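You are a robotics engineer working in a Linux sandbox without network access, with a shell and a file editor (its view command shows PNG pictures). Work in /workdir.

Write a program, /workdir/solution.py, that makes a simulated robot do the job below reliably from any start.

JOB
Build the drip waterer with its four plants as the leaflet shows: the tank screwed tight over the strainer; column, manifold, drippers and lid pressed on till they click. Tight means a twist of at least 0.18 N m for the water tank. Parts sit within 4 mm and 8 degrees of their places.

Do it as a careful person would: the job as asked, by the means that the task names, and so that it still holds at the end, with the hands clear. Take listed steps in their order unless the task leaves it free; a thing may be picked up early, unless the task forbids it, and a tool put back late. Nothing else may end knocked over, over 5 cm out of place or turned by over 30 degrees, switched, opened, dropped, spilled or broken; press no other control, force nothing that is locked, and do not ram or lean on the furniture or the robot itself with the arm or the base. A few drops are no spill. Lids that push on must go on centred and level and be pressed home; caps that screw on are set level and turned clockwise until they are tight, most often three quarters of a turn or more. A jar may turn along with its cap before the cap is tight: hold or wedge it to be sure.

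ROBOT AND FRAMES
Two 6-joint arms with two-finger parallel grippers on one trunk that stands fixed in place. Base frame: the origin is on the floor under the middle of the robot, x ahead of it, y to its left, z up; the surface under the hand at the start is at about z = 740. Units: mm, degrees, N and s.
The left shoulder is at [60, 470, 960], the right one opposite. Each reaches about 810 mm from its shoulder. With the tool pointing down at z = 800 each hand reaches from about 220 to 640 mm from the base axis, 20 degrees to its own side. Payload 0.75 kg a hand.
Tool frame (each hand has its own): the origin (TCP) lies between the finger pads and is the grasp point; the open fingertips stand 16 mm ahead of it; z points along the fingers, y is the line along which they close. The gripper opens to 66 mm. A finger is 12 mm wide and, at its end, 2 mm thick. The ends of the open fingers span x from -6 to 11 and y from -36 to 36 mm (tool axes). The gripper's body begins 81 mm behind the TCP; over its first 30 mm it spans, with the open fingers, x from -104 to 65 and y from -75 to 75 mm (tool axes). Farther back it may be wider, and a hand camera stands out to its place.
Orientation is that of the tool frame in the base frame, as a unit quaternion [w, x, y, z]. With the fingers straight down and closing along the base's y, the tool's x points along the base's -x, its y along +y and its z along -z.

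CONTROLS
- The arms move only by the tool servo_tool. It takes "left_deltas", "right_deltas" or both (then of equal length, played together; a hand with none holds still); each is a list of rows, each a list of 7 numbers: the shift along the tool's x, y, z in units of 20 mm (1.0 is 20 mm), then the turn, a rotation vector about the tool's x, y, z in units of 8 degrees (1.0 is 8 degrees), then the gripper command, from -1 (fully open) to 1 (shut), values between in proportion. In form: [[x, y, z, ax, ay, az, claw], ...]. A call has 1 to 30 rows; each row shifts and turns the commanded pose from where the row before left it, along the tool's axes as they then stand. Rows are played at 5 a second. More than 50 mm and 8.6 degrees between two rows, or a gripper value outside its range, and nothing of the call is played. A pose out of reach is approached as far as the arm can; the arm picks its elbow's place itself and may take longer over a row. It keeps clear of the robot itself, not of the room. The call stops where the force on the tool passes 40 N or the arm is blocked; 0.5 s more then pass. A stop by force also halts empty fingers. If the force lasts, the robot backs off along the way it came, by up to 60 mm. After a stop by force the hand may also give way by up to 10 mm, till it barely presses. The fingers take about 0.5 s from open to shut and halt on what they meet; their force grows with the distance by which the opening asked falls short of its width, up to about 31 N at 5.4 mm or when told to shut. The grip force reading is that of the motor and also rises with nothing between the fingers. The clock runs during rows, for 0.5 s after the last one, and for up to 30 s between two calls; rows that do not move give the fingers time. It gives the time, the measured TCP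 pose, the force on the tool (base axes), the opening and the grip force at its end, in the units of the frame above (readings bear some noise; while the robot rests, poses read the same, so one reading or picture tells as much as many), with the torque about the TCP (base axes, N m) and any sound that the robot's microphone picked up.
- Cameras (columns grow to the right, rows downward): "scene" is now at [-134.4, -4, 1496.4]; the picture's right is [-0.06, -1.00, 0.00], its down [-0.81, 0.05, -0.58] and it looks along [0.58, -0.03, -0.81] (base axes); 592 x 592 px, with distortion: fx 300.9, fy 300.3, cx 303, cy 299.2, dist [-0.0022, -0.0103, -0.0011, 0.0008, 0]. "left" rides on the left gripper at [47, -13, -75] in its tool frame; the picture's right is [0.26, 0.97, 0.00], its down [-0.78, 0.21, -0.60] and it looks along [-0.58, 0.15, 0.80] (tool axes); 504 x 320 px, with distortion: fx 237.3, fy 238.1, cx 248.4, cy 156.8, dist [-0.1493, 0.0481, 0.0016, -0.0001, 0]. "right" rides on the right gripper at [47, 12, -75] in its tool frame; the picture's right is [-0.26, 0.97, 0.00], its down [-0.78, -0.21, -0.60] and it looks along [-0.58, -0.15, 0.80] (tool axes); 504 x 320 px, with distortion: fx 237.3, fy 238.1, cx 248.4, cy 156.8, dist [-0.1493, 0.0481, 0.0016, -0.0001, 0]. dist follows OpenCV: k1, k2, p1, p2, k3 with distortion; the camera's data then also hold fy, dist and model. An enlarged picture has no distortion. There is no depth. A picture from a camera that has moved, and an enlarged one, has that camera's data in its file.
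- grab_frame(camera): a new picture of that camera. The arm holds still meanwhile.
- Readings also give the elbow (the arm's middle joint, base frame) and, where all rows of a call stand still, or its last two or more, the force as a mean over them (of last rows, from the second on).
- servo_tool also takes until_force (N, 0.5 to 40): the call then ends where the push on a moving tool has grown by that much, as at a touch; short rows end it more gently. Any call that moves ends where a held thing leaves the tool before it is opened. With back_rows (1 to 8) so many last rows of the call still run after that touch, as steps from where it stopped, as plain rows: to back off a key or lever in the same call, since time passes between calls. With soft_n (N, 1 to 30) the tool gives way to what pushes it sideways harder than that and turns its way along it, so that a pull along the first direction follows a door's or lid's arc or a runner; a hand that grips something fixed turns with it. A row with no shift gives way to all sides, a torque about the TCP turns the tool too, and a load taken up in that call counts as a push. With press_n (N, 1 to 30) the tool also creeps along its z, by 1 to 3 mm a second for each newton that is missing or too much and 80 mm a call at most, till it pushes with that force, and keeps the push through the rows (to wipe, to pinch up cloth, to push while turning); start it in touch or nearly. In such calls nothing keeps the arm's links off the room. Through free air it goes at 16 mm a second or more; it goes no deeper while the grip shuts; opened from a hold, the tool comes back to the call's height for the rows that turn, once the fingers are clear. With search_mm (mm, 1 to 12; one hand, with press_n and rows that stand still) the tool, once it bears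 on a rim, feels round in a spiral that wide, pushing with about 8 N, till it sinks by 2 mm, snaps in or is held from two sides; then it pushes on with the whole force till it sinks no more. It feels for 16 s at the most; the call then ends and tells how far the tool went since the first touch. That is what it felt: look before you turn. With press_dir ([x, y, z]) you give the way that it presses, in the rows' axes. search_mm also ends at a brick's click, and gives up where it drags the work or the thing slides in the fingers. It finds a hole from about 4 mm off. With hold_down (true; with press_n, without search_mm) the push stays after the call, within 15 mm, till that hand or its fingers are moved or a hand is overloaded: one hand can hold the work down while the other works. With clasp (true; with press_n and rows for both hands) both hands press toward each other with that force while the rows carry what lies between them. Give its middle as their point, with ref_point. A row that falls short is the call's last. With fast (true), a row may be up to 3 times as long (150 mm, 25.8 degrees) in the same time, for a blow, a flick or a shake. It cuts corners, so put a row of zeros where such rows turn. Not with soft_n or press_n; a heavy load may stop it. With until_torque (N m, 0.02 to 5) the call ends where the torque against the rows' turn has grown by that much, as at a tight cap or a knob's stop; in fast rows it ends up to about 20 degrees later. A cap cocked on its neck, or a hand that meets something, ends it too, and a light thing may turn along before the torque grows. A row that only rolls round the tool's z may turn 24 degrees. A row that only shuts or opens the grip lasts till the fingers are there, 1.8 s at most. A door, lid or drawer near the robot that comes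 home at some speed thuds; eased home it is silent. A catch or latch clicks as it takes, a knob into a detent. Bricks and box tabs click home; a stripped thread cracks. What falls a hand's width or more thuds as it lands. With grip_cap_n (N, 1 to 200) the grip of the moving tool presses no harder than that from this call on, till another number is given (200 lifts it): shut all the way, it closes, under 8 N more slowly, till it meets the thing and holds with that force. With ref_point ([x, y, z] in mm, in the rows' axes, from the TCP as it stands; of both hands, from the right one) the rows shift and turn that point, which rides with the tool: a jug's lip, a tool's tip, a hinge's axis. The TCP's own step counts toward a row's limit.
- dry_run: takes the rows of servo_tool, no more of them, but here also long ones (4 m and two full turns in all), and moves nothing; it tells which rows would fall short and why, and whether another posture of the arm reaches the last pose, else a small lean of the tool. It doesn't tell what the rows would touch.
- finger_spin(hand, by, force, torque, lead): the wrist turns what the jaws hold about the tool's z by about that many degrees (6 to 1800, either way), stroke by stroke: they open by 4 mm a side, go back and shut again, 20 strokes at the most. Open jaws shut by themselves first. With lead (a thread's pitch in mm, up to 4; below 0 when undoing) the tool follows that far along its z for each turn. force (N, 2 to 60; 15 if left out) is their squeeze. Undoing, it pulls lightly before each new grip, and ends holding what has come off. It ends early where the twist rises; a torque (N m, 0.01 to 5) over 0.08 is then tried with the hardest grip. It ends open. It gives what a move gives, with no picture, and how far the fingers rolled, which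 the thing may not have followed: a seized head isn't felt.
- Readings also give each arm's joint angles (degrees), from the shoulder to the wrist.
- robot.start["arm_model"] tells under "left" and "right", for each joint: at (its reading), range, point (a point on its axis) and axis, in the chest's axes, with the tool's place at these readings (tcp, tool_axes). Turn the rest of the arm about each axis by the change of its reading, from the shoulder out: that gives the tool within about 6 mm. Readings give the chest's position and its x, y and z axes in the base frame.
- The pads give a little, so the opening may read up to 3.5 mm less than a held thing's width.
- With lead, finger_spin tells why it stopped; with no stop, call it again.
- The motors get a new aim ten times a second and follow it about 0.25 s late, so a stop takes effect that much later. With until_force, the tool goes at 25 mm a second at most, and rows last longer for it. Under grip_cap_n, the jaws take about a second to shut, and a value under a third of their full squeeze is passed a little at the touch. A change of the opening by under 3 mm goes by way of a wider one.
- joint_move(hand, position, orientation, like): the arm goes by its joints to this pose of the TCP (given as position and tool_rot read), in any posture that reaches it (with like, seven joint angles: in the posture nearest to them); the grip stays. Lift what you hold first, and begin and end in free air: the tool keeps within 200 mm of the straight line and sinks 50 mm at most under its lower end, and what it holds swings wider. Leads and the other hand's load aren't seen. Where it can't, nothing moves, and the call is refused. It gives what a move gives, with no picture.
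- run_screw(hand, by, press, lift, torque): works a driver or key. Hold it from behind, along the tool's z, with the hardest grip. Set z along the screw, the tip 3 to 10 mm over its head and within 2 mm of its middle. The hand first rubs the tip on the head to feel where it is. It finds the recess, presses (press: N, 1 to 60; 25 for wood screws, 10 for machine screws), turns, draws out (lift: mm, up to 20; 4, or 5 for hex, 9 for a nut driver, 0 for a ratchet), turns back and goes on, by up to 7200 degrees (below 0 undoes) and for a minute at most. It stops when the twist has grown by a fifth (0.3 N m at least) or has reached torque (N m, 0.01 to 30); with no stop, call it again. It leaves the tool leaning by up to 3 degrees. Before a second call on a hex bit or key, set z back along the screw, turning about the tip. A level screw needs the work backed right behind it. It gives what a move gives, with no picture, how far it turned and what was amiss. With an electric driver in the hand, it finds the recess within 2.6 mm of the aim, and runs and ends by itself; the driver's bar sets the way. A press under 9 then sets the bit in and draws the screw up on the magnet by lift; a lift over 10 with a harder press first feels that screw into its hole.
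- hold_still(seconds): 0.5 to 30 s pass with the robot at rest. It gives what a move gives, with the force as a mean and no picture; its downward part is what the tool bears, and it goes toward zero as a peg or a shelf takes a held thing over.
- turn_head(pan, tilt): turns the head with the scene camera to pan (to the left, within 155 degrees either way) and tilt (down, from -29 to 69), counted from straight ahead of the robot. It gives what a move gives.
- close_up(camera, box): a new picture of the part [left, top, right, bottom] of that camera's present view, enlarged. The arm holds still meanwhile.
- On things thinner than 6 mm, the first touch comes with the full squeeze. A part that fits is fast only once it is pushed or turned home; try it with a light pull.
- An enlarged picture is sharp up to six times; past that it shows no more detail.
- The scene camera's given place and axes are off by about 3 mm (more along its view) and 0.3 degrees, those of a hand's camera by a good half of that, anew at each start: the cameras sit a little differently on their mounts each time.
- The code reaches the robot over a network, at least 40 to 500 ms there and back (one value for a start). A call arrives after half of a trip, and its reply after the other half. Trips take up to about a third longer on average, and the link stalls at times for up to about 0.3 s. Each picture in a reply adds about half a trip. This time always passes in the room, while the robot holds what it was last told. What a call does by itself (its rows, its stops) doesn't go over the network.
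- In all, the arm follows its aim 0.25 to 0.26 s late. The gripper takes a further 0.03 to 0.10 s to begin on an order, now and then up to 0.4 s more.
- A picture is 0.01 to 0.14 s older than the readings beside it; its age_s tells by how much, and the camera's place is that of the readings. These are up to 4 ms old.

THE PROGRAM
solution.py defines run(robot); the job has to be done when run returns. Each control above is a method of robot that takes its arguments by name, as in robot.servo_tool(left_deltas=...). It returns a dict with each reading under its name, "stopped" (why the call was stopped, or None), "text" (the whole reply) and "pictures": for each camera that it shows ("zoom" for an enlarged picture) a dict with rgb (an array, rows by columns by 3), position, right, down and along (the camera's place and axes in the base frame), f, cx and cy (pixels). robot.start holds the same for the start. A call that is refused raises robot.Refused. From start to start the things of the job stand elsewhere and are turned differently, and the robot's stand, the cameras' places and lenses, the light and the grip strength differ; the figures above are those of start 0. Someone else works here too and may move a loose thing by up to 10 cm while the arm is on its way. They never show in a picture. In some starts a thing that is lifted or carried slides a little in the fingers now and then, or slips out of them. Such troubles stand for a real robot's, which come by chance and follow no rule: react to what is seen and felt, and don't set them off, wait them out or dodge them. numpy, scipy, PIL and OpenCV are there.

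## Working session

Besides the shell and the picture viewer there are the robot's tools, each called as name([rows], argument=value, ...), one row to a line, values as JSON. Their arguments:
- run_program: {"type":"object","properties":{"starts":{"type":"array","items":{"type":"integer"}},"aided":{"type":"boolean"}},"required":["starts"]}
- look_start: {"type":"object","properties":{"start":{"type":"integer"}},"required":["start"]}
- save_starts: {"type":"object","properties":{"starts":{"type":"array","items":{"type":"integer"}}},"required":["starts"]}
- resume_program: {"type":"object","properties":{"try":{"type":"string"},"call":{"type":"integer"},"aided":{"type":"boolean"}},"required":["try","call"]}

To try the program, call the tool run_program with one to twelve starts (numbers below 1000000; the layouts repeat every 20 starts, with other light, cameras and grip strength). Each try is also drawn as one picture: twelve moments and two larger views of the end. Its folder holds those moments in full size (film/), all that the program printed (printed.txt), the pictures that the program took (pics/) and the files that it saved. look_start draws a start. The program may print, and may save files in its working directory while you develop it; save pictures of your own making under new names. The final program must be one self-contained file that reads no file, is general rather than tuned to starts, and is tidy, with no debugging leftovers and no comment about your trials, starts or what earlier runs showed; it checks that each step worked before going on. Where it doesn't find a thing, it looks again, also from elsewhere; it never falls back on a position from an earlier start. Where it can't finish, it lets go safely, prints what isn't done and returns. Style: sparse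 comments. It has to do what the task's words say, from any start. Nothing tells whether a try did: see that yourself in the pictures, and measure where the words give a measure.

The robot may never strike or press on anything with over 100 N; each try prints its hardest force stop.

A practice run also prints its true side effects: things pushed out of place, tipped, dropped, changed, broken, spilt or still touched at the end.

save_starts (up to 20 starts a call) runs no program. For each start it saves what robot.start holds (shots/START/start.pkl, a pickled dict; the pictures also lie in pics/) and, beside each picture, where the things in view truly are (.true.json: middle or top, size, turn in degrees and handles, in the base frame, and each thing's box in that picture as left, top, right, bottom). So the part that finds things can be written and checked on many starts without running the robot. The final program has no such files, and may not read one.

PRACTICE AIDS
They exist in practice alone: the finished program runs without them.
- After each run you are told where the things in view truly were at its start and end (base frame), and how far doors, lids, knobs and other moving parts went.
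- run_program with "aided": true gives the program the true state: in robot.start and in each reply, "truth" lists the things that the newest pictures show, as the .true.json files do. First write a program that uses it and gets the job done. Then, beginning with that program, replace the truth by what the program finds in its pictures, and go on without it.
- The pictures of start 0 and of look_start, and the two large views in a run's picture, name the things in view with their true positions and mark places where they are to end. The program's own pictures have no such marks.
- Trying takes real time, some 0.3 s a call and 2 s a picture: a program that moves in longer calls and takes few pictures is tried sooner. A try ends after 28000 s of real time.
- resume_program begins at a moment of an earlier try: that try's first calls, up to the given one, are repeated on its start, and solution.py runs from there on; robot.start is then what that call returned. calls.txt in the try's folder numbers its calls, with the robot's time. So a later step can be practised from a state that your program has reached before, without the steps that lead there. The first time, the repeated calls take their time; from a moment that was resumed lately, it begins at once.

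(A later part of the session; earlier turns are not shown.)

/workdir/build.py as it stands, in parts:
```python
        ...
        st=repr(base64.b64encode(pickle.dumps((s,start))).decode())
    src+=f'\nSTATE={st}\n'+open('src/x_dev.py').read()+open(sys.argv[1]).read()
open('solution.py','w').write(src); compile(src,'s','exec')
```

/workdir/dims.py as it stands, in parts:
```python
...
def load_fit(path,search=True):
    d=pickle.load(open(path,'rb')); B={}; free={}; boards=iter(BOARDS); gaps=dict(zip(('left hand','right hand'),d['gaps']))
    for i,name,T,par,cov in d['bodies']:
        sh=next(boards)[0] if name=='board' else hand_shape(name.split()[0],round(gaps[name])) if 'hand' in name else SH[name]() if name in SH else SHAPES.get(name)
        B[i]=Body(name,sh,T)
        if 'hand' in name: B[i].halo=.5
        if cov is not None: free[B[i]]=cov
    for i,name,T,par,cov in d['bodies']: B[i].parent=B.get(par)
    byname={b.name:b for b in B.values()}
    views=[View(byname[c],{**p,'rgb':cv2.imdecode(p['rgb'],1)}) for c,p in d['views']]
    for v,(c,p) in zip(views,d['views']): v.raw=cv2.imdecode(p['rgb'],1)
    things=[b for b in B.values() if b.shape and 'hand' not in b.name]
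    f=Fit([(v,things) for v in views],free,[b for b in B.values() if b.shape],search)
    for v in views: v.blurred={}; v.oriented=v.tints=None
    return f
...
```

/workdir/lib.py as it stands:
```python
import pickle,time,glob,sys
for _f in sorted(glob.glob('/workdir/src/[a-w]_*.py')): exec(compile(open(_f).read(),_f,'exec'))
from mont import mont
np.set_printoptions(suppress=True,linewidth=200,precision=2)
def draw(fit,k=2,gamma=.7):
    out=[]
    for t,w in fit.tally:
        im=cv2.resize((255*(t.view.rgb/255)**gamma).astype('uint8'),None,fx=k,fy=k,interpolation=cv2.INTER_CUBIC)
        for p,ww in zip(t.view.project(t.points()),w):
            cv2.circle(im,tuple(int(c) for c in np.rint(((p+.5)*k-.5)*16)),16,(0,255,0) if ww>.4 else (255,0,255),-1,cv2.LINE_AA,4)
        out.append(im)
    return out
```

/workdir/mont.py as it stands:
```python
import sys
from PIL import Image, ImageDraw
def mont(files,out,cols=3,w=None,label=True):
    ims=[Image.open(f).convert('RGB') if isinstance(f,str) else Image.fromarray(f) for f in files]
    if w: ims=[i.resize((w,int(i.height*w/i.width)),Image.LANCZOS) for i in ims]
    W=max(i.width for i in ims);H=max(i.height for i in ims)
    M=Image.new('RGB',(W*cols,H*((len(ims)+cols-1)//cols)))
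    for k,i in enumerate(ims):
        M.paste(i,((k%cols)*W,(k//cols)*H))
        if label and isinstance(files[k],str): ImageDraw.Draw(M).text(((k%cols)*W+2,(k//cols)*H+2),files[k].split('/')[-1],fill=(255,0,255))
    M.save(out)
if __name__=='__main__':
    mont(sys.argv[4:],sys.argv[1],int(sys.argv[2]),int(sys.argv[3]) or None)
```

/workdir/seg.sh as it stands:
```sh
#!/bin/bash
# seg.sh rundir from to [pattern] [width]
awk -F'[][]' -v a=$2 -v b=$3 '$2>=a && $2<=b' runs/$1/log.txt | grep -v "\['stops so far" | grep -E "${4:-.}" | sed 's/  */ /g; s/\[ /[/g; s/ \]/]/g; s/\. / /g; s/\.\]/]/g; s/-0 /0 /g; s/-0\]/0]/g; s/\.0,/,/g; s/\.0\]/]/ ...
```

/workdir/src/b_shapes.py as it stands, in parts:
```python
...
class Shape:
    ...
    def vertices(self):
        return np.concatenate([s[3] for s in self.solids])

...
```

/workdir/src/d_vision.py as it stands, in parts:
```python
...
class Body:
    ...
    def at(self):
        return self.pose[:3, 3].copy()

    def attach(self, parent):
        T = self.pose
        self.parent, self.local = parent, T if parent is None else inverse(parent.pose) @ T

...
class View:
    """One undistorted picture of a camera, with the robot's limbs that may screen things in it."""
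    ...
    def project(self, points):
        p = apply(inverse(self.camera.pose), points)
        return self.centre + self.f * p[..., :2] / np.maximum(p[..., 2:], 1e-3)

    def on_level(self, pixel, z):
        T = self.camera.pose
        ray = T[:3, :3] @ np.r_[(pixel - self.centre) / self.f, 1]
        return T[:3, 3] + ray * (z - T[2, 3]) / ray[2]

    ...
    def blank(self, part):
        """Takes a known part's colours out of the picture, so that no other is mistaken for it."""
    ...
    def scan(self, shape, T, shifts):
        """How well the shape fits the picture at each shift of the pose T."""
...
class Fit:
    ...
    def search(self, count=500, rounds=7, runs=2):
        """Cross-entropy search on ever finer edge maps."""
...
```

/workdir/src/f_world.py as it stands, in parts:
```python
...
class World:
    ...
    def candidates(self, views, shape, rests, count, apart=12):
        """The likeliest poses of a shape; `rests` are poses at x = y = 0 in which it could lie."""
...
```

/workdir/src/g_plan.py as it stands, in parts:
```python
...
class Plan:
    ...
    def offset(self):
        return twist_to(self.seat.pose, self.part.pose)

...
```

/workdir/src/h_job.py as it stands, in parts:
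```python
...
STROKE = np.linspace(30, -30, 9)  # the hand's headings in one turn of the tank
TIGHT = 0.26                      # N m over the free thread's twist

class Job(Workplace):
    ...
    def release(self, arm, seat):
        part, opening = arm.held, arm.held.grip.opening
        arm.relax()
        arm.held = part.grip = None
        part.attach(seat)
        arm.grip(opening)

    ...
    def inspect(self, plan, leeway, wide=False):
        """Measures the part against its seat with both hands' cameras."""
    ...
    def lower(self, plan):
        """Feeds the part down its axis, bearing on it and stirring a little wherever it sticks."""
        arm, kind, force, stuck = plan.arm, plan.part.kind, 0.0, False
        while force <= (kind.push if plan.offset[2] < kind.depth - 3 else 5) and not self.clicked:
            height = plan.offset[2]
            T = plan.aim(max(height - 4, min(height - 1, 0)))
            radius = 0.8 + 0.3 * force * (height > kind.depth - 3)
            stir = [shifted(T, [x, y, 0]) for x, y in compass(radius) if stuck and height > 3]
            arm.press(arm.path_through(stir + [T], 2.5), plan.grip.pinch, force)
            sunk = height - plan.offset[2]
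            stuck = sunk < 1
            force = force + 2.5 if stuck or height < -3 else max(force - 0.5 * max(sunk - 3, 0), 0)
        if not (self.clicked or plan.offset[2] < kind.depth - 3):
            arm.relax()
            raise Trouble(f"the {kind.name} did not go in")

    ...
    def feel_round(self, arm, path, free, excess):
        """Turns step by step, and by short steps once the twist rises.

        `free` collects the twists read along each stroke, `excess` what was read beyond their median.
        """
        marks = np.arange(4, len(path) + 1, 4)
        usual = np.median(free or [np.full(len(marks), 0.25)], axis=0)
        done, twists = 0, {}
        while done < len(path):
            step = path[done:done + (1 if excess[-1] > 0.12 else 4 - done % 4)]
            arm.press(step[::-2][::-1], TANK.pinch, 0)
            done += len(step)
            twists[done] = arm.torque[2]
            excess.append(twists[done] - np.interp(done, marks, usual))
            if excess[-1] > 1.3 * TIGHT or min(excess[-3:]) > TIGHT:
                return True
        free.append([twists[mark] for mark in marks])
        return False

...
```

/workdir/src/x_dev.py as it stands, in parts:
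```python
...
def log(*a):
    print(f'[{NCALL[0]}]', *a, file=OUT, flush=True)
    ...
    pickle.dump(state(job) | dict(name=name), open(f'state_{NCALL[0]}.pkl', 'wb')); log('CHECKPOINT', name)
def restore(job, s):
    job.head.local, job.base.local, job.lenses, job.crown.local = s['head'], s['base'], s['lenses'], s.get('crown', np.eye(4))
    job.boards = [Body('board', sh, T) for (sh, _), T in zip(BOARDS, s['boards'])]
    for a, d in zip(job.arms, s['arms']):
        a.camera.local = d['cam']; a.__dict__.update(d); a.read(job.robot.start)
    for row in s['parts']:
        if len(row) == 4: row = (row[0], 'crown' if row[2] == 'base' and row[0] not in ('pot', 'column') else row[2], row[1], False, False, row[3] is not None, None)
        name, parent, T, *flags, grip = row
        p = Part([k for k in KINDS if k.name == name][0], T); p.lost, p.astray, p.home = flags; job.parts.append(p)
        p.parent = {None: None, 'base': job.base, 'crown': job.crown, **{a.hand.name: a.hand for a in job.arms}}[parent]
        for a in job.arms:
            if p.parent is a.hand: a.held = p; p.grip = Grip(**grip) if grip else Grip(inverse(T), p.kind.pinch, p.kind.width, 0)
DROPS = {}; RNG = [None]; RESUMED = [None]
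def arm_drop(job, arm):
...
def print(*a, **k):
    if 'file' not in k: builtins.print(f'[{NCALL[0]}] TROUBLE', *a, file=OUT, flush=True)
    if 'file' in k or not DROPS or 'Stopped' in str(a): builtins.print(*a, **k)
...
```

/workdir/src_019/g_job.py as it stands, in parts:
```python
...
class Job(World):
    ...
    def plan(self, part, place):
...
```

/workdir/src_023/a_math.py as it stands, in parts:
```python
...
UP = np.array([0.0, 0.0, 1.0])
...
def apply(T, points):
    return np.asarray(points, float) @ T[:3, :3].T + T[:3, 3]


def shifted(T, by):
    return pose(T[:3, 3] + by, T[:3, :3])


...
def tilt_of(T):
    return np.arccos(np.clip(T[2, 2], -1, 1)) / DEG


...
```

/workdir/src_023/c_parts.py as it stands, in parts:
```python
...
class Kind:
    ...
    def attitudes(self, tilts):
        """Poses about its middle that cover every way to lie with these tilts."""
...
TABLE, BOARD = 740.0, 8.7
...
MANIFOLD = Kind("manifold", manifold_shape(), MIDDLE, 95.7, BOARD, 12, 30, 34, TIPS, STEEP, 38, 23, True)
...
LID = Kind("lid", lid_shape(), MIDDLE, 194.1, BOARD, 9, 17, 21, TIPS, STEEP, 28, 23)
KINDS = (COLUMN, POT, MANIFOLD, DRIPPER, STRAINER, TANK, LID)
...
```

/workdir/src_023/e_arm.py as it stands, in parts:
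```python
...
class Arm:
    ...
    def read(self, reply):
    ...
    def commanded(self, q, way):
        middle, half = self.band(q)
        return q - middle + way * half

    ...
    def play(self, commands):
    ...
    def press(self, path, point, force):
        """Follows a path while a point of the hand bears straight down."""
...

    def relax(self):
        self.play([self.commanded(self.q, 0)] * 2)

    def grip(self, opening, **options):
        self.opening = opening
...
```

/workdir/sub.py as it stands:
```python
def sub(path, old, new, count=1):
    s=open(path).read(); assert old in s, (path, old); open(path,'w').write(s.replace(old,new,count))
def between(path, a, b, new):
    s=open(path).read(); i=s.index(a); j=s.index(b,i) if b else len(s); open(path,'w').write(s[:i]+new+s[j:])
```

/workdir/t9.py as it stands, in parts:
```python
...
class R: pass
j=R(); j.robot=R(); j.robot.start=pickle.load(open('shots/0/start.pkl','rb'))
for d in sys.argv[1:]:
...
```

```bash
cd /workdir; ./seg.sh 024_start20 275 345 'press|INSP|LOWER|TROUBLE|PLAN|!!|mv r' 170 | sed 's/crown.*//'; for n in 22 23 19; do echo == $n; a=$(grep 'ALIGN manifold' runs/024_start$n/log.txt | cut -d']' -f1 | tr -d '['); ./seg.sh 024_start$n $a $((a+9)) 'press|!!' 170; done
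```

```text
[275] mv r 3 [400.4 -317.4 798] err [0 -0.4 0.7][0.1 0 -0.1] q [48 26 131 -82 48 148] F [-2 -2 0] gap 28.4
[277] mv r 1 [398.1 -316.8 798.4] err [-1.7 0.4 0.3][0 0 -0.4] q [49 26 131 -81 49 148] F [0 -1 -1] gap 28.4
[278] mv r 1 [399.6 -317.8 797.3] err [0.1 -0.8 -0.4][-0.1 -0.1 -0.5] q [49 26 131 -81 49 148] F [1 1 0] gap 28.4
[280] mv r 13 [399.8 -318.9 828.7] err [0 -1.2 1.1][0 -0.3 -0.5] q [49 20 131 -76 51 142] F [3 4 -4] gap 14.6
[281] mv r 24 [527.2 53.1 927.8] err [3.2 -3.9 1.1][-0.1 -0.2 -0.4] q [51 44 60 -19 26 23] F [3 3 2] gap 14.6
[284] INSPECT dripper [3.7 -2.4 45.2][-0.2 0 -0.5] inhand [0.6 0 1.3][0 0.4 0] 
[285] mv r 6 [525.1 55.9 916.1] err [1.9 -0.5 2.1][0 -0.4 -0.3] q [51 45 62 -22 24 25] F [-2 -3 0] gap 14.6
[286] mv r 1 [525 54.9 914.8] err [1.9 -1.6 0.6][-0.1 -0.2 -0.2] q [51 45 62 -22 24 26] F [4 5 -1] gap 14.6
[287] mv r 1 [523.5 55.4 914.1] err [0.4 -1.1 -0.7][-0.2 0.2 -0.2] q [51 45 62 -22 24 26] F [2 3 -3] gap 14.6
[288] mv r 1 [524 55.4 915.1] err [1 -1.2 1][-0.1 -0.4 -0.4] q [51 45 62 -24 24 27] F [2 4 0] gap 14.6
[289] mv r 1 [525.9 55 915] err [2.7 -1.4 1.1][0 -0.5 -0.1] q [51 45 62 -21 24 25] F [3 2 0] gap 14.6
[290] mv r 1 [523.6 55.5 913] err [0.5 -0.8 -2][-0.2 -0.2 -0.2] q [51 45 62 -22 23 25] F [3 2 -5] gap 14.6
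[292] INSPECT dripper [0 -0.9 29][0 -0.4 -0.2] inhand [0.4 0.1 1.3][-0.2 0.4 0.3] 
[293] mv r 1 [524 55.7 913.5] err [1.2 -0.4 0.8][-0.1 -0.3 -0.3] q [51 45 62 -23 24 26] F [-6 -8 -1] gap 14.6
[294] mv r 1 [522.4 55.5 913.6] err [-0.4 -0.7 0.1][0 -0.2 -0.1] q [51 45 63 -24 23 27] F [5 8 -5] gap 14.6
[295] mv r 1 [525.3 53.4 915.3] err [2.1 -2.8 2.6][-0.2 -0.3 -0.3] q [51 45 62 -21 24 24] F [-10 -14 -1] gap 14.6
[296] mv r 1 [525 55.2 915.3] err [1.8 -0.9 2.3][0.1 -0.5 -0.3] q [51 45 62 -22 24 25] F [1 0 2] gap 14.6
[297] mv r 1 [523.2 56.1 912.8] err [0.2 -0.3 -0.2][0 -0.1 -0.2] q [51 45 62 -23 24 26] F [-9 -10 -1] gap 14.6
[298] press 0.0 z 895.6 err [1 -0.3 -0.9] [-0.1 -0.2 -0.4] F [-6 -6 5] -0.12 gap 14.6
[299] press 0 z 892.2 err [0.8 0.3 0.6] [0.3 -0.4 -0.4] F [2 3 6] -0.13 gap 14.6
[300] press 0 z 890.9 err [0.5 0.4 2.7] [0.3 -0.3 -0.3] F [1 3 6] -0.15 gap 14.6
[301] press 0.0 z 885.9 err [0.1 0.3 -1] [0 -0.2 -0.2] F [-6 -6 5] -0.18 gap 14.6
[302] press 0 z 880.8 err [0.1 0.3 -1.1] [0.1 0 -0.4] F [-3 -2 4] -0.21 gap 14.6
[303] press 0 z 878.3 err [0.4 0.6 1.5] [0.2 -0.2 -0.3] F [0 3 7] -0.15 gap 14.6
[304] press 0.0 z 872.6 err [0.4 0.2 -1.7] [0 0 -0.3] F [-6 -6 4] -0.14 gap 14.6
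[305] press 0 z 872.6 err [0.6 0.6 1.1] [0.2 -0.1 -0.2] F [7 14 -5] -0.14 gap 14.6
[306] !! servo_tool 604.6 ['heard: snap']
[306] press 2.5 z 871.5 err [-0.4 -0.2 0] [0.2 0 -0.1] F [3 5 -3] 0.21 gap 14.6
[306] LOWER dripper [-0.4 -0.1 0][0.2 0 -0.1] inhand [0.4 0.1 1.3][-0.2 0.4 0.3] 
[307] !! servo_tool 605.8 ['heard: pop']
[309] mv r 6 [525.4 57 917.4] err [1.7 0.4 0.1][-0.1 -0.1 -0.2] q [51 45 61 -22 24 25] F [8 11 -2] gap 28.6
[312] INSPECT dripper [-1.3 0.3 1.6][0.4 1.7 0] inhand 
[312] TROUBLE dripper: the dripper is not home
[316] mv r 25 [337.9 -468.2 1008.4] err [-2.1 1.7 -1.6][0.2 -0.1 0.1] q [-1 -16 117 1 78 -3] F [3 0 0] gap 28.6
[320] PLAN dripper left w14.4 c0.3 [524 64 885] head -50 lean 40 q [40 35 82 16 23 -23] cost 0.1 -> [526 63 883] head -50 lean 40 q [40 35 82 17 23 -23] cost 0.1 2.4s wal
[322] mv r 19 [406.6 -44.3 939.1] err [2.6 -0.5 -1.7][-0.2 0 -0.2] q [52 20 93 -3 34 3] F [-4 -4 -2] gap 65.5
[331] !! servo_tool 657.6 ['heard: snap']
[331] press 0.0 z 871.6 err [0 0.6 1.2] [0.2 0 0.3] F [-7 5 6] -0.09 gap 14.6
[331] LOWER dripper [0 0.7 1.2][0.2 0 0.3] inhand [0 0 0][0 0 0] 
[337] INSPECT dripper [-2.9 -0.6 0.6][0.1 4.3 0] inhand 
[338] PLAN dripper right w14.4 c0.5 [398 -270 798] head -20 lean 35 q [46 22 127 -66 34 121] cost 0.4 -> [526 -81 884] head 40 lean 35 q [40 33 83 1 28 -2] cost 0.2 3.5s 
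[339] mv r 18 [371.2 -258.8 839.4] err [2.6 0.1 -0.8][-0.1 -0.1 0.1] q [51 14 128 -56 40 114] F [3 5 -1] gap 28.6
[343] mv r 7 [397.5 -270.8 804.9] err [-0.5 -1.1 0.6][0.2 0.2 0] q [46 20 127 -64 35 119] F [-3 -3 1] gap 28.6
[344] mv r 3 [398.1 -270.1 798] err [0.1 -0.4 -0.3][0.1 0.1 0.2] q [46 22 127 -65 34 121] F [-3 -3 1] gap 28.6
== 22
[237] press 0.0 z 879.7 err [-0.6 -0.6 -2.3] [-0.1 0 0] F [3 4 6] 0.28 gap 27.5
[238] press 0 z 876.3 err [-0.1 0.9 0.7] [0.3 0 0] F [-2 -2 6] 0.21 gap 27.5
[239] press 0 z 873.6 err [-0.7 0.1 1.2] [0 -0.1 -0.1] F [3 1 4] 0.19 gap 27.5
[240] press 0.0 z 872.1 err [-0.3 0.3 1.5] [0.2 0.1 -0.3] F [-8 -6 4] 0.24 gap 27.5
[241] press 0.0 z 871.4 err [-0.2 0.4 0.8] [0.1 0 0] F [-14 -8 2] -0.15 gap 27.5
[242] !! servo_tool 454.5 ['heard: snap']
[242] press 2.5 z 869.7 err [-0.4 0.2 -0.7] [0.2 0 -0.1] F [7 6 8] 0.21 gap 27.2
== 23
[252] press 0.0 z 882.8 err [1.7 1.6 4.1] [0.2 -0.3 0.2] F [5 4 6] 0.16 gap 27.6
[253] press 2.5 z 878.5 err [0.1 0.5 -0.3] [-0.1 -0.4 0.2] F [0 -3 6] 0.23 gap 27.6
[254] press 1.8 z 878.1 err [0.3 1 3.6] [0.2 -0.5 0.3] F [3 2 9] 0.27 gap 27.6
[255] press 4.3 z 876.8 err [0.1 0.9 2.7] [0.3 -0.4 0.3] F [4 3 8] 0.25 gap 27.6
[256] press 4.3 z 875.9 err [0.1 0.8 3.1] [0.2 -0.4 0.2] F [-3 -2 9] 0.25 gap 27.6
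[257] !! servo_tool 429.8 ['heard: snap']
[257] press 6.8 z 870.1 err [-0.5 0 -1.8] [0.1 -0.2 0.2] F [2 1 8] 0.26 gap 27.6
== 19
[251] press 0.0 z 880.4 err [-0.1 -1 0.7] [-0.1 -0.1 0.1] F [-2 -2 4] 0.2 gap 27.9
[252] press 0 z 878.5 err [0.2 0.1 2.1] [0.2 -0.1 0.1] F [-5 -4 5] 0.23 gap 27.9
[253] press 0.0 z 878.3 err [0.7 0.6 3.9] [0.4 -0.2 -0.2] F [0 -2 6] 0.21 gap 27.9
[254] press 2.5 z 871.8 err [-0.4 0.2 -2.5] [-0.2 0 -0.1] F [-6 -6 3] -0.08 gap 27.9
[255] press 0.7 z 870.4 err [0 -0.1 0.7] [0 -0.1 0] F [4 4 5] 0.28 gap 27.9
[256] press 0.7 z 870.5 err [0.2 0 1.1] [0 0 0] F [-16 -12 2] -0.27 gap 27.9
[257] !! servo_tool 419.7 ['heard: snap']
[257] press 3.2 z 868.9 err [0 0.2 -0.6] [0 -0.1 0] F [4 2 10] 0.31 gap 27.9
```

```bash
cd /workdir && python - <<'EOF'
import re,glob,collections
res=collections.defaultdict(list)
for f in sorted(glob.glob('runs/02[2-4]_*/log.txt')):
    fits=[]
    for l in open(f):
        if ' FIT' in l: fits.append(re.findall(r'(\d\.\d\d)/(\d+)',l))
        if 'EXAMINE' in l:
            b=max(fits[-6:],key=lambda x:sum((float(s)-.25)*int(n) for s,n in x)); w=l.split()
            name=re.search(r'\] (\w+) mid',l).group(1); mid=re.search(r'mid \[(.*?)\]',l).group(1).split()
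            if w[2]=='True' or min(float(s) for s,n in b)>.25: res[name].append((min(float(s) for s,n in b),f.split('start')[1][:2].strip('/')+w[0]+' '+' '.join(f'{s}/{n}' for s,n in b)+' '+','.join(str(round(float(m))) for m in mid)))
for k,v in res.items():
    print(k); print('; '.join(x[1] for x in sorted(v)))
EOF
```

```text
column
9[56] 0.77/146 0.69/140 562,114,751; 10[56] 0.77/150 0.71/130 561,110,751
manifold
10[139] 0.77/326 0.80/381 515,-189,760; 17[318] 0.77/443 0.78/429 573,-393,767; 9[136] 0.81/529 0.79/459 543,-270,793
dripper
15[551] 0.29/30 0.26/18 406,36,743; 15[796] 0.30/30 0.27/18 406,35,743; 15[558] 0.33/15 0.29/13 466,-93,739; 15[647] 0.29/30 0.31/18 406,36,743; 15[747] 0.29/30 0.30/18 406,36,743; 13[338] 0.35/16 0.81/18 623,-77,735; 15[833] 0.40/4 0.70/5 615,-268,744; 15[734] 0.49/5 0.41/3 620,-274,742; 15[586] 0.91/2 0.47/4 616,-255,742; 13[428] 0.57/34 0.71/24 630,-69,748; 16[521] 0.61/42 0.75/32 420,-346,758; 13[374] 0.63/34 0.69/24 631,-68,747; 15[446] 0.71/37 0.63/24 413,-332,773; 13[392] 0.64/34 0.71/24 631,-68,747; 13[410] 0.64/34 0.70/24 631,-68,747; 15[388] 0.64/42 0.67/32 449,-339,759; 13[356] 0.65/30 0.69/24 631,-68,747; 14[286] 0.66/39 0.69/33 544,-256,757; 14[382] 0.72/47 0.71/34 596,-297,757; 11[391] 0.80/34 0.86/22 417,-282,772; 10[209] 0.85/33 0.94/23 380,-389,772; 9[195] 0.85/33 0.90/22 398,-356,772
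pot
16[402] 0.27/44 0.51/116 793,-90,748; 16[97] 0.56/87 0.27/68 455,-24,755; 16[424] 0.56/116 0.28/113 622,-404,812; 16[111] 0.29/44 0.50/116 796,-86,752; 16[133] 0.56/123 0.30/67 612,-403,820; 15[157] 0.50/64 0.33/48 456,-18,752; 15[181] 0.47/83 0.33/64 456,-11,754; 15[183] 0.47/105 0.33/98 731,96,769; 16[304] 0.59/58 0.33/51 454,-22,752; 13[144] 0.35/100 0.37/102 778,33,766; 13[155] 0.36/98 0.35/95 778,32,765; 15[159] 0.47/105 0.35/98 732,100,768; 16[390] 0.48/82 0.35/73 454,-24,756; 15[170] 0.49/70 0.36/48 456,-17,753; 16[185] 0.56/57 0.37/52 454,-22,754; 16[316] 0.43/45 0.51/117 790,-76,754; 15[189] 0.68/15 0.48/31 523,58,754; 16[149] 0.73/44 0.55/37 452,-24,753; 16[370] 0.57/44 0.59/38 452,-24,754; 16[199] 0.74/32 0.60/32 453,-24,753; 16[350] 0.64/49 0.68/37 451,-24,753; 16[284] 0.75/44 0.65/32 451,-24,753; 18[189] 0.84/113 0.67/94 572,196,784; 13[157] 0.71/42 0.68/89 592,-17,786; 16[330] 0.80/30 0.68/28 452,-24,753; 16[167] 0.80/37 0.72/28 452,-24,752; 16[217] 0.78/33 0.72/30 453,-24,753; 11[135] 0.89/128 0.74/89 443,322,783; 15[296] 0.86/115 0.77/103 597,266,783; 17[94] 0.84/109 0.78/92 446,354,771; 13[235] 0.85/119 0.80/107 514,234,784; 15[267] 0.88/116 0.81/107 553,294,784; 17[155] 0.90/123 0.81/84 480,257,783; 22[155] 0.82/125 0.86/87 499,318,784; 14[157] 0.86/115 0.87/106 591,334,783; 17[257] 0.91/126 0.90/89 434,110,763
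tank
14[570] 0.63/262 0.58/213 601,-139,766; 13[608] 0.68/308 0.65/253 438,-140,766; 15[902] 0.70/322 0.68/248 501,-148,767
lid
17[775] 0.87/123 0.67/104 521,-254,762; 15[1176] 0.85/128 0.68/103 513,-244,762; 14[860] 0.77/116 0.72/106 466,-186,762; 13[874] 0.82/132 0.76/105 490,-164,753; 13[613] 0.83/131 0.77/107 472,-257,762
```

```bash
cd /workdir && python - <<'EOF'
from sub import *
sub('src/e_arm.py','''    def relax(self):
        self.play([self.commanded(self.q, 0)] * 2)

''','')
sub('src/h_job.py','''        part, opening = arm.held, arm.held.grip.opening
        arm.relax()
        arm.held = part.grip = None
        part.attach(seat)
        arm.grip(opening)''','''        """Eases the push, but keeps a little of it, lest the part be pulled up again."""
        part, grip = arm.held, arm.held.grip
        arm.press([arm.q], grip.pinch, 1.5)
        arm.held = part.grip = None
        part.attach(seat)
        arm.grip(grip.opening)''')
sub('src/h_job.py','''            arm.relax()
            raise''','''            arm.press([arm.q], plan.grip.pinch, 0)
            raise''')
sub('src/h_job.py','''            sunk = height - plan.offset[2]
''','''            sunk = height - plan.offset[2]
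            if kind is MANIFOLD and plan.offset[2] > 2 and not self.clicked:
                self.inspect(plan, (0.5, 0.5, 1, 2))
''')
sub('src/h_job.py','excess[-1] > 1.3 * TIGHT or min(excess[-3:]) > TIGHT','excess[-1] > 1.55 * TIGHT or np.mean(excess[-3:]) > TIGHT')
sub('src/h_job.py','TIGHT = 0.26 ','TIGHT = 0.27 ')
sub('dims.py',"cv2.imdecode(p['rgb'],1)})","cv2.imdecode(p['rgb'],1)},[])")
EOF
ls runs/023_start16/pics | sed -n 40,70p | tr '\n' ' '; cat runs/023_start16/pics/$(ls runs/023_start16/pics | grep json | sed -n 30p); ls runs/023_start16 | grep state | tr '\n' ' '; ./seg.sh 023_start16 80 140 'CHECK|EXAM|SEEK' 300 | head -8;  ./lg.sh 023_start16 'SEEK' 330 | sed -n '1p;7p'; sed -n 86,96p runs/023_start16/calls.txt
```

```text
055_zoom.png 062_zoom.json 062_zoom.png 063_zoom.json 063_zoom.png 064_zoom.json 064_zoom.png 068_zoom.json 068_zoom.png 069_zoom.json 069_zoom.png 072_zoom.json 072_zoom.png 074_zoom.json 074_zoom.png 089_zoom.json 089_zoom.png 090_zoom.json 090_zoom.png 091_zoom.json 091_zoom.png 097_zoom.json 097_zoom.png 098_zoom.json 098_zoom.png 1006_zoom.json 1006_zoom.png 1007_zoom.json 1007_zoom.png 1008_zoom.json 1008_zoom.png {"position": [-127.3, -0.0, 1506.3], "right": [-0.0003, -1.0, 0.0], "down": [-0.7305, 0.0002, -0.6829], "along": [0.6829, -0.0002, -0.7305], "f": 2211.6, "cx": 250.3, "cy": 243.5, "age_s": 0.039}state_1010.pkl state_1047.pkl state_1258.pkl state_1272.pkl state_1299.pkl state_1324.pkl state_1349.pkl state_1374.pkl state_139.pkl state_1399.pkl state_156.pkl state_174.pkl state_189.pkl state_206.pkl state_227.pkl state_260.pkl state_272.pkl state_292.pkl state_320.pkl state_338.pkl state_35.pkl state_358.pkl state_378.pkl state_432.pkl state_465.pkl state_497.pkl state_512.pkl state_554.pkl state_585.pkl state_646.pkl state_676.pkl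 state_699.pkl state_73.pkl state_733.pkl state_756.pkl state_788.pkl state_813.pkl state_837.pkl state_85.pkl state_860.pkl state_880.pkl state_903.pkl state_925.pkl state_966.pkl state_988.pkl [85] CHECKPOINT trouble
[94] EXAMINE False scene [491 108 783] pot mid [498.4 108.5 773.4] tilt 0 dir -178 3.6s
[97] EXAMINE False scene [431 -20 783] pot mid [455.3 -23.6 755] tilt 134 dir -2 3.7s
[103] EXAMINE False left [766 -66 772] pot mid [788.8 -82.3 762.7] tilt 75 dir 133 3.4s
[106] EXAMINE False left [496 104 783] pot mid [499.1 103.2 777.9] tilt 3 dir -61 4.0s
[111] EXAMINE False left [767 -54 772] pot mid [796.2 -86.3 751.6] tilt 79 dir 108 4.6s
[114] EXAMINE False left [499 114 783] pot mid [501.7 111.7 776] tilt 3 dir -150 4.1s
[120] EXAMINE False right [758 9 772] pot mid [751.8 -7.5 768.6] tilt 106 dir -30 4.4s
[135] SEEK LOST pot mid [637.2 -347 792.3] tilt 76 dir -67 107.7s [('plant', [498.0, 115.0, 774.0]), ('plant', [473.0, 266.0, 783.0]), ('plant', [573.0, 345.0, 783.0]), ('plant', [573.0, 265.0, 783.0])]
[284] SEEK found pot mid [451.1 -24.4 752.6] tilt 11 dir 53 40.0s [('plant', [498.0, 115.0, 774.0]), ('plant', [593.0, -16.0, 786.0]), ('plant', [497.0, 276.0, 771.0]), ('plant', [573.0, 265.0, 783.0]), ('board', [523.0, 265.0, 754.0])]
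86 182.3 s servo_tool
87 183.4 s joint_move
88 187.6 s servo_tool
89 188.5 s joint_move
90 188.8 s close_up
91 189.2 s close_up
92 189.7 s close_up
93 224.0 s servo_tool
94 224.2 s close_up
95 233.5 s servo_tool
96 239.8 s servo_tool
```

```bash
cd /workdir && ./seg.sh 023_start16 94 94 'FIT' 160; ./seg.sh 023_start16 106 106 'FIT' 160 | head -3; n=$(./seg.sh 023_start16 94 94 'FIT' 160 | sed -n 2p | grep -o 'FIT[0-9]*' | tr -d FIT); cp runs/023_start16/fit0$n.jpg v/a.jpg
```

```text
[94] FIT19 0.1s left:0.00 | left hand[0 0 0][0 0 0]
[94] FIT20 0.1s scene:0.93 left:0.00 | pot[5.4 -3.9 2.9][0 -0.3 0](0.93/120,0.00/0)
[94] FIT21 0.1s scene:0.67 left:0.00 | pot[3.1 5.5 0.5][12.3 1.7 -1.2](0.67/121,0.00/0)
[94] FIT22 0.1s scene:0.92 left:0.00 | pot[-3.8 -0.2 -0.3][6.4 12.9 0](0.92/118,0.00/0)
[94] FIT23 0.1s scene:0.74 left:0.00 | pot[11.3 0 2][6.2 -8.5 -0.5](0.74/119,0.00/0)
[94] FIT24 0.1s scene:0.95 left:0.00 | pot[-4.4 -7.8 0.1][-6.5 13.1 0](0.95/121,0.00/0)
[94] FIT25 0.1s scene:0.93 left:0.00 | pot[-1.6 5.4 -0.3][11.6 8.8 0.1](0.93/118,0.00/0)
[106] FIT41 0.1s left:0.00 | left hand[0 0 0][0 0 0]
[106] FIT42 0.1s left:0.68 left:0.00 | pot[4.6 -8.3 3.5][2.6 1.4 0](0.68/103,0.00/0)
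[106] FIT43 0.1s left:0.48 left:0.00 | pot[9.3 -9.4 3][13.9 4.9 -3.3](0.48/94,0.00/0)
```

View /workdir/v/a.jpg

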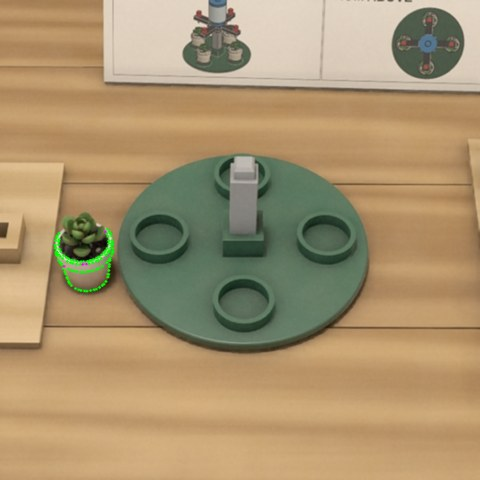

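```bash
cd /workdir && cat > replay.py <<'EOF'
"""offline world from a checkpoint + saved pictures"""
import json,types
from lib import *
import lib
def picture(run,n):
    d=json.load(open(f'runs/{run}/pics/{n:03d}_zoom.json')); d['rgb']=cv2.imread(f'runs/{run}/pics/{n:03d}_zoom.png')[:,:,::-1]; return d
_src=open('src/x_dev.py').read(); exec(_src[_src.index('def restore'):_src.index('DROPS = {}')])
def world(run,n):
    job=Job(types.SimpleNamespace(start=pickle.load(open('shots/0/start.pkl','rb')),Refused=KeyError)); restore(job,pickle.load(open(f'runs/{run}/state_{n}.pkl','rb'))); return job
def overview(job,run,n):
    ns=sorted(int(f.split('/')[-1].split('_')[0]) for f in glob.glob(f'runs/{run}/pics/*_zoom.json'))
    return [View(job.head,picture(run,k),[]) for k in ns if k>=n][:3] if 0 else [View(job.head,picture(run,k),[]) for k in [k for k in ns if k>=n][:3]]
EOF
ls runs/023_start15 | grep state | tr '\n' ' '; python - <<'EOF'
from replay import *
ims=[]
for n in (148,542):
    j=world('023_start15',n); V=overview(j,'023_start15',n)
    ims+= [cv2.resize(v.rgb,(520,520)) for v in V[:1+(n>200)]]
cv2.imwrite('v/a.jpg',np.concatenate(ims,1)[:,:,::-1])
EOF
```

```text
state_102.pkl state_1155.pkl state_1167.pkl state_136.pkl state_148.pkl state_163.pkl state_174.pkl state_208.pkl state_217.pkl state_226.pkl state_232.pkl state_240.pkl state_246.pkl state_251.pkl state_287.pkl state_331.pkl state_35.pkl state_365.pkl state_379.pkl state_423.pkl state_437.pkl state_493.pkl state_530.pkl state_542.pkl state_592.pkl state_640.pkl state_690.pkl state_72.pkl state_740.pkl state_789.pkl state_839.pkl state_879.pkl state_893.pkl [ WARN:0@0.769] global loadsave.cpp:1063 imwrite_ Unsupported depth image for selected encoder is fallbacked to CV_8U.
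```

View /workdir/v/a.jpg

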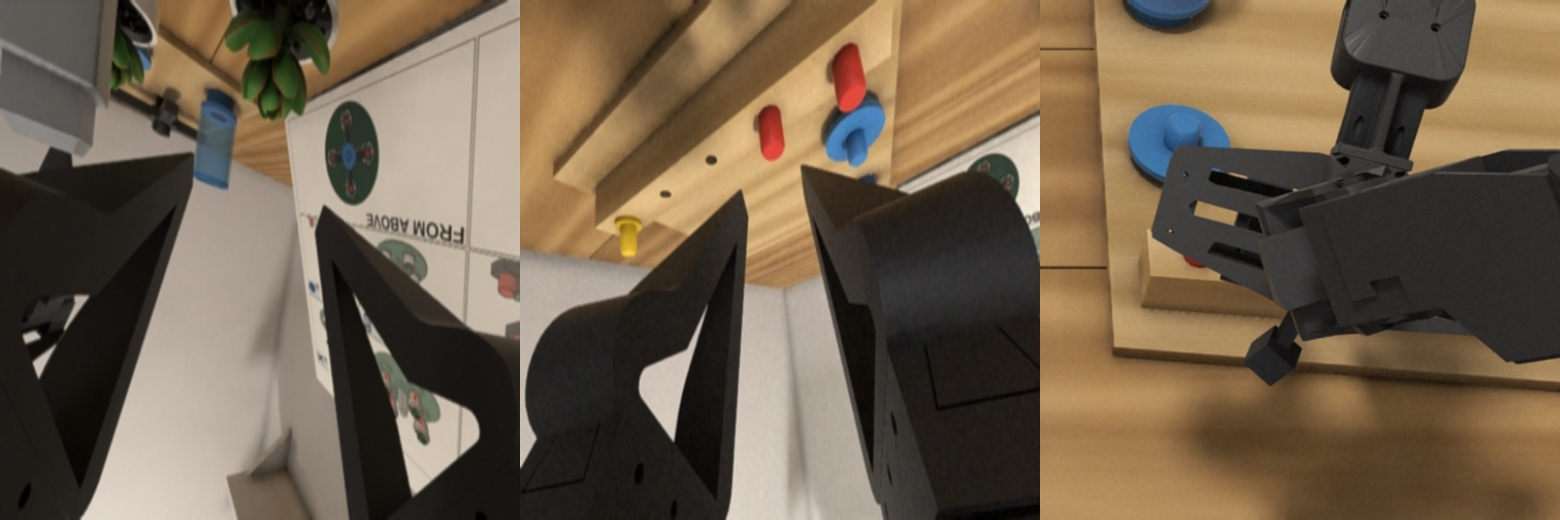

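```bash
cd /workdir && python - <<'EOF'
from sub import *
between('replay.py','def overview',None,'''def pictures(run,n):
    ns=sorted(int(f.split('/')[-1].split('_')[0]) for f in glob.glob(f'runs/{run}/pics/*_zoom.json'))
    calls=[int(l.split()[0]) for l in open(f'runs/{run}/calls.txt') if 'close_up' in l]
    return [k for k,c in zip(ns,calls) if c>=n]
def overview(job,run,n):
    return [View(job.head,picture(run,k),[]) for k in pictures(run,n)[:3]]
''')
EOF
python - <<'EOF'
from replay import *
ims=[]
for n in (148,542):
    j=world('023_start15',n); V=overview(j,'023_start15',n)
    ims+= [cv2.resize(v.rgb,(500,500)) for v in V[:1+(n>200)]]
cv2.imwrite('v/a.jpg',np.concatenate(ims,1)[:,:,::-1].astype('uint8'))
print(V[0].project(np.array([301,179,747.])), V[0].on_level(np.array([296,590]),740), V[0].on_level(np.array([296,0]),740))
EOF
```

```text
[476.75 595.21] [308.58 287.7  740.  ] [873.96 416.57 740.  ]
```

View /workdir/v/a.jpg

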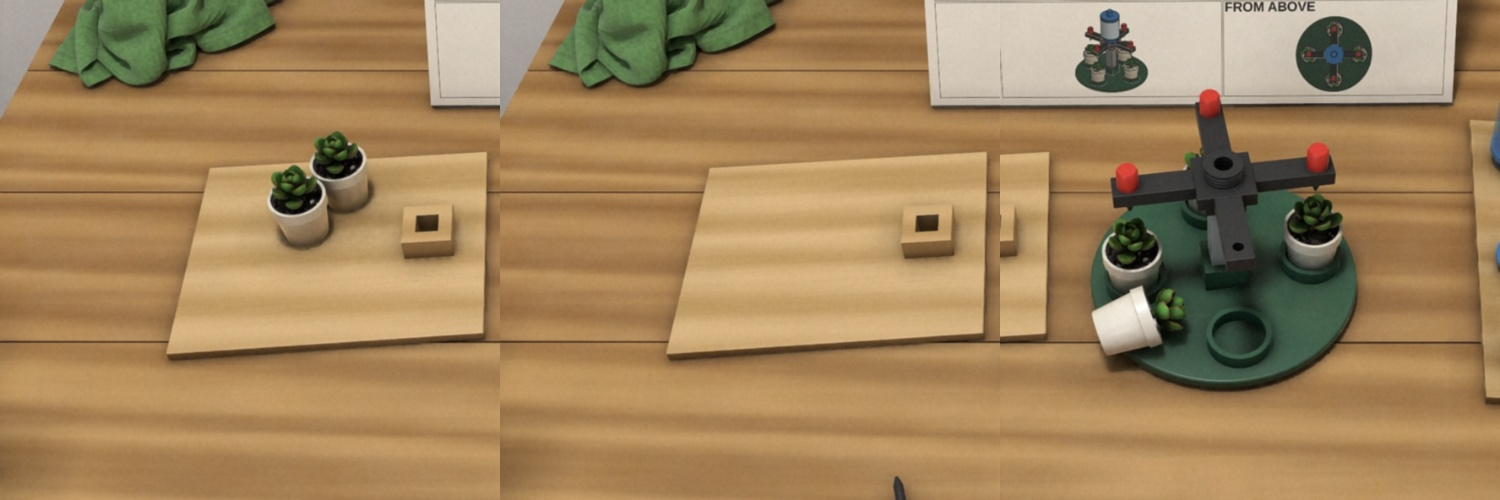

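```bash
cd /workdir && cat > t14.py <<'EOF'
from replay import *
def cands(run,n,name,count=4,blank=True):
    j=world(run,n); V=overview(j,run,n)
    for a in j.arms:
        if a.held: a.held.attach(None); a.held.lost=True; a.held.grip=None; a.held=None
    kind=[k for k in KINDS if k.name==name][0]
    rests = [shifted(T, UP * (TABLE + BOARD - apply(T, kind.shape.vertices())[:, 2].min())) for T in kind.attitudes([0] if kind in (MANIFOLD, LID) else [0, 90])]
    for v,k in product(V,j.known if blank else []): v.blank(k)
    t=time.time()
    for T,v in j.candidates(V,kind.shape,rests,count,30): print(apply(T,UP*kind.top/2).round(),round(tilt_of(T)),v.scan(kind.shape,T,np.zeros((1,3))))
    print(time.time()-t,[(p.name,p.at.round()) for p in j.known if p.kind is kind])
if __name__=='__main__':
    cands('023_start15',148,'pot'); cands('023_start15',148,'pot',blank=False)
EOF
python t14.py
```

```text
[433. -13. 783.] 0 [0.69]
[736. 117. 772.] 90 [0.68]
[553. 295. 783.] 0 [0.64]
[751. 468. 772.] 90 [0.61]
24.688904762268066 [('pot', array([524., -84., 752.])), ('pot', array([594., -14., 752.])), ('pot', array([587., 270., 749.]))]
[528. -86. 783.] 0 [0.87]
[553. 295. 783.] 0 [0.85]
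[591. 268. 783.] 0 [0.83]
[598. -13. 783.] 0 [0.74]
26.836609363555908 [('pot', array([524., -84., 752.])), ('pot', array([594., -14., 752.])), ('pot', array([587., 270., 749.]))]
```

```bash
cd /workdir && cat m6.py | head -40; ls -d runs/02[01]*; for r in runs/021*; do grep -n -E 'heard|END' $r/log.txt | tail -5; tail -32 $r/log.txt | sed 's/  */ /g' | cut -c1-130; done
```

```text
def main(job):
    arm = job.arms[1]; tank = [p for p in job.parts if p.kind is TANK][0]
    T = upright(tank.at) @ grasp_pose(TANK, 45, 40)
    arm.move(shifted(T, UP * 55), T, step=10); arm.settle(T); arm.grip(0)
    T = arm.hand.pose
    for rise in (2.5, 6):
        f = 2
        for k in range(10):
            z = arm.hand.at[2] - T[2, 3]
            if z > rise: break
            arm.press(arm.path_through([shifted(T, UP * (z + 2))]), TANK.pinch, -f)
            if arm.hand.at[2] - T[2, 3] - z < .7: f += 2
        log('up', arm.hand.at[2] - T[2, 3]); job.heard = ''
        for f in (0, 0, 2, 5, 8, 11, 14, 17):
            arm.press(arm.path_through([shifted(T, UP * max(arm.hand.at[2] - T[2, 3] - 3, -1))]), TANK.pinch, f)
            if 'snap' in job.heard: break
        if 'snap' in job.heard: break
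    for f in (0, -4, -6, -8, -10, 0): arm.press([arm.q], TANK.pinch, f)
    arm.grip(OPEN)
runs/020_start3
runs/021_start3
32:[644] END wall 81 cpu 1
[614] mv r 15 [525.9 -13.5 917.7] err [-0.2 0.1 1.6][ 0.1 -0.1 0.2] q [47. 40. 66. -6. 34. -2.] F [-6. -7. -1.] gap 66.0
[616] press -2 z 914.3 err [ 0.2 -0.2 -1.8] [ 0. -0. -0.1] F [10. 9. -9.] 0.03 gap 52.6
[617] press -4 z 918.0 err [0.1 0.4 1.8] [ 0.2 -0.3 0.5] F [ 2. 3. -11.] 0.03 gap 52.6
[617] up 3.9282159294990606
[618] press 0 z 915.6 err [-0.1 0.1 0.5] [-0. -0.1 -0.4] F [2. 0. 3.] -0.02 gap 52.6
[619] press 0 z 913.8 err [0.5 0.6 0.7] [ 0.4 -0.3 0.1] F [5. 7. 7.] -0.04 gap 52.6
[620] press 2 z 913.2 err [ 0.1 -0.1 0.1] [ 0.1 -0.1 0.2] F [-12. -13. 2.] 0.0 gap 52.6
[621] press 5 z 913.1 err [0.1 0.3 0. ] [-0. -0. -0.2] F [-12. -15. 6.] 0.01 gap 52.6
[622] press 8 z 913.0 err [-0.3 -0.6 -0.1] [ 0.1 -0. -0. ] F [15. 16. 5.] -0.04 gap 52.6
[623] press 11 z 913.0 err [-0.6 -0.4 -0.1] [ 0. -0.1 0. ] F [-8. -9. 14.] -0.1 gap 52.6
[624] press 14 z 913.0 err [-0.5 -0.1 -0.1] [-0. -0. 0.1] F [-5. -7. 18.] 0.01 gap 52.6
[625] press 17 z 913.0 err [-0. -0.2 -0.1] [ 0.1 0. -0.2] F [-7. -8. 20.] -0.02 gap 52.6
[626] press -2 z 914.7 err [-0.3 -0.3 -0.3] [-0.3 0.1 0.5] F [ -5. -6. -11.] 0.0 gap 52.6
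[627] press -2 z 916.0 err [ 0.4 0.6 -0.7] [ 0.1 -0.2 -0.3] F [21. 20. -3.] -0.08 gap 52.6
[628] press -2 z 916.5 err [ 0. 0.2 -1.5] [-0.1 -0.2 0.1] F [ 4. 4. -10.] 0.0 gap 52.6
[629] press -4 z 920.6 err [0.5 0. 2.1] [ 0.3 -0.1 -0.2] F [13. 14. -6.] -0.02 gap 52.6
[629] up 6.4848452943138
[630] press 0 z 916.8 err [ 0. -0.2 -0.8] [-0.2 0. 0.1] F [-10. -13. 0.] 0.0 gap 52.6
[631] press 0 z 916.4 err [0.6 1. 2.6] [ 0.2 -0.2 0.1] F [4. 4. 7.] -0.12 gap 52.6
[632] press 2 z 914.0 err [1.1 0.3 0.6] [ 0.5 -0.1 -0.4] F [6. 6. 8.] -0.08 gap 52.6
[633] press 5 z 913.0 err [ 0. 0.9 -0.1] [ 0. -0.3 -0.1] F [-5. -7. 5.] -0.06 gap 52.6
[634] press 8 z 913.0 err [ 0.1 -0. -0.1] [ 0.1 -0. 0. ] F [8. 9. 3.] -0.05 gap 52.6
[635] press 11 z 913.0 err [-0. -0.3 -0.1] [0. 0.1 0. ] F [13. 12. 13.] -0.11 gap 52.6
[636] press 14 z 913.0 err [ 0.1 -0. -0.1] [ 0.2 -0.1 -0.1] F [ 5. 4. 19.] -0.1 gap 52.6
[637] press 17 z 913.0 err [ 0.1 0.1 -0.1] [ 0.2 -0.2 -0.1] F [ 5. 5. 24.] -0.14 gap 52.6
[638] press 0 z 912.9 err [ 0.1 -0.3 -0. ] [ 0.1 -0.1 -0.2] F [9. 9. 1.] -0.02 gap 52.6
[639] press -4 z 912.7 err [ 0.5 0.4 -0.2] [ 0.3 -0.2 -0.3] F [13. 13. -3.] -0.1 gap 52.6
[640] press -6 z 913.2 err [0.6 0.4 0.5] [ 0.3 -0.2 -0.2] F [16. 18. -2.] -0.1 gap 52.6
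[641] press -8 z 914.1 err [0.5 0.1 0.9] [ 0.2 -0.2 -0.2] F [10. 10. -7.] -0.02 gap 52.6
[642] press -10 z 915.0 err [0.4 0.3 0.9] [ 0.2 -0.1 -0.2] F [ 4. 4. -10.] -0.06 gap 52.6
[643] press 0 z 915.3 err [0.4 0.1 0.3] [ 0.2 -0.1 -0.2] F [ 8. 8. -1.] -0.03 gap 52.4
[644] END wall 81 cpu 1
```

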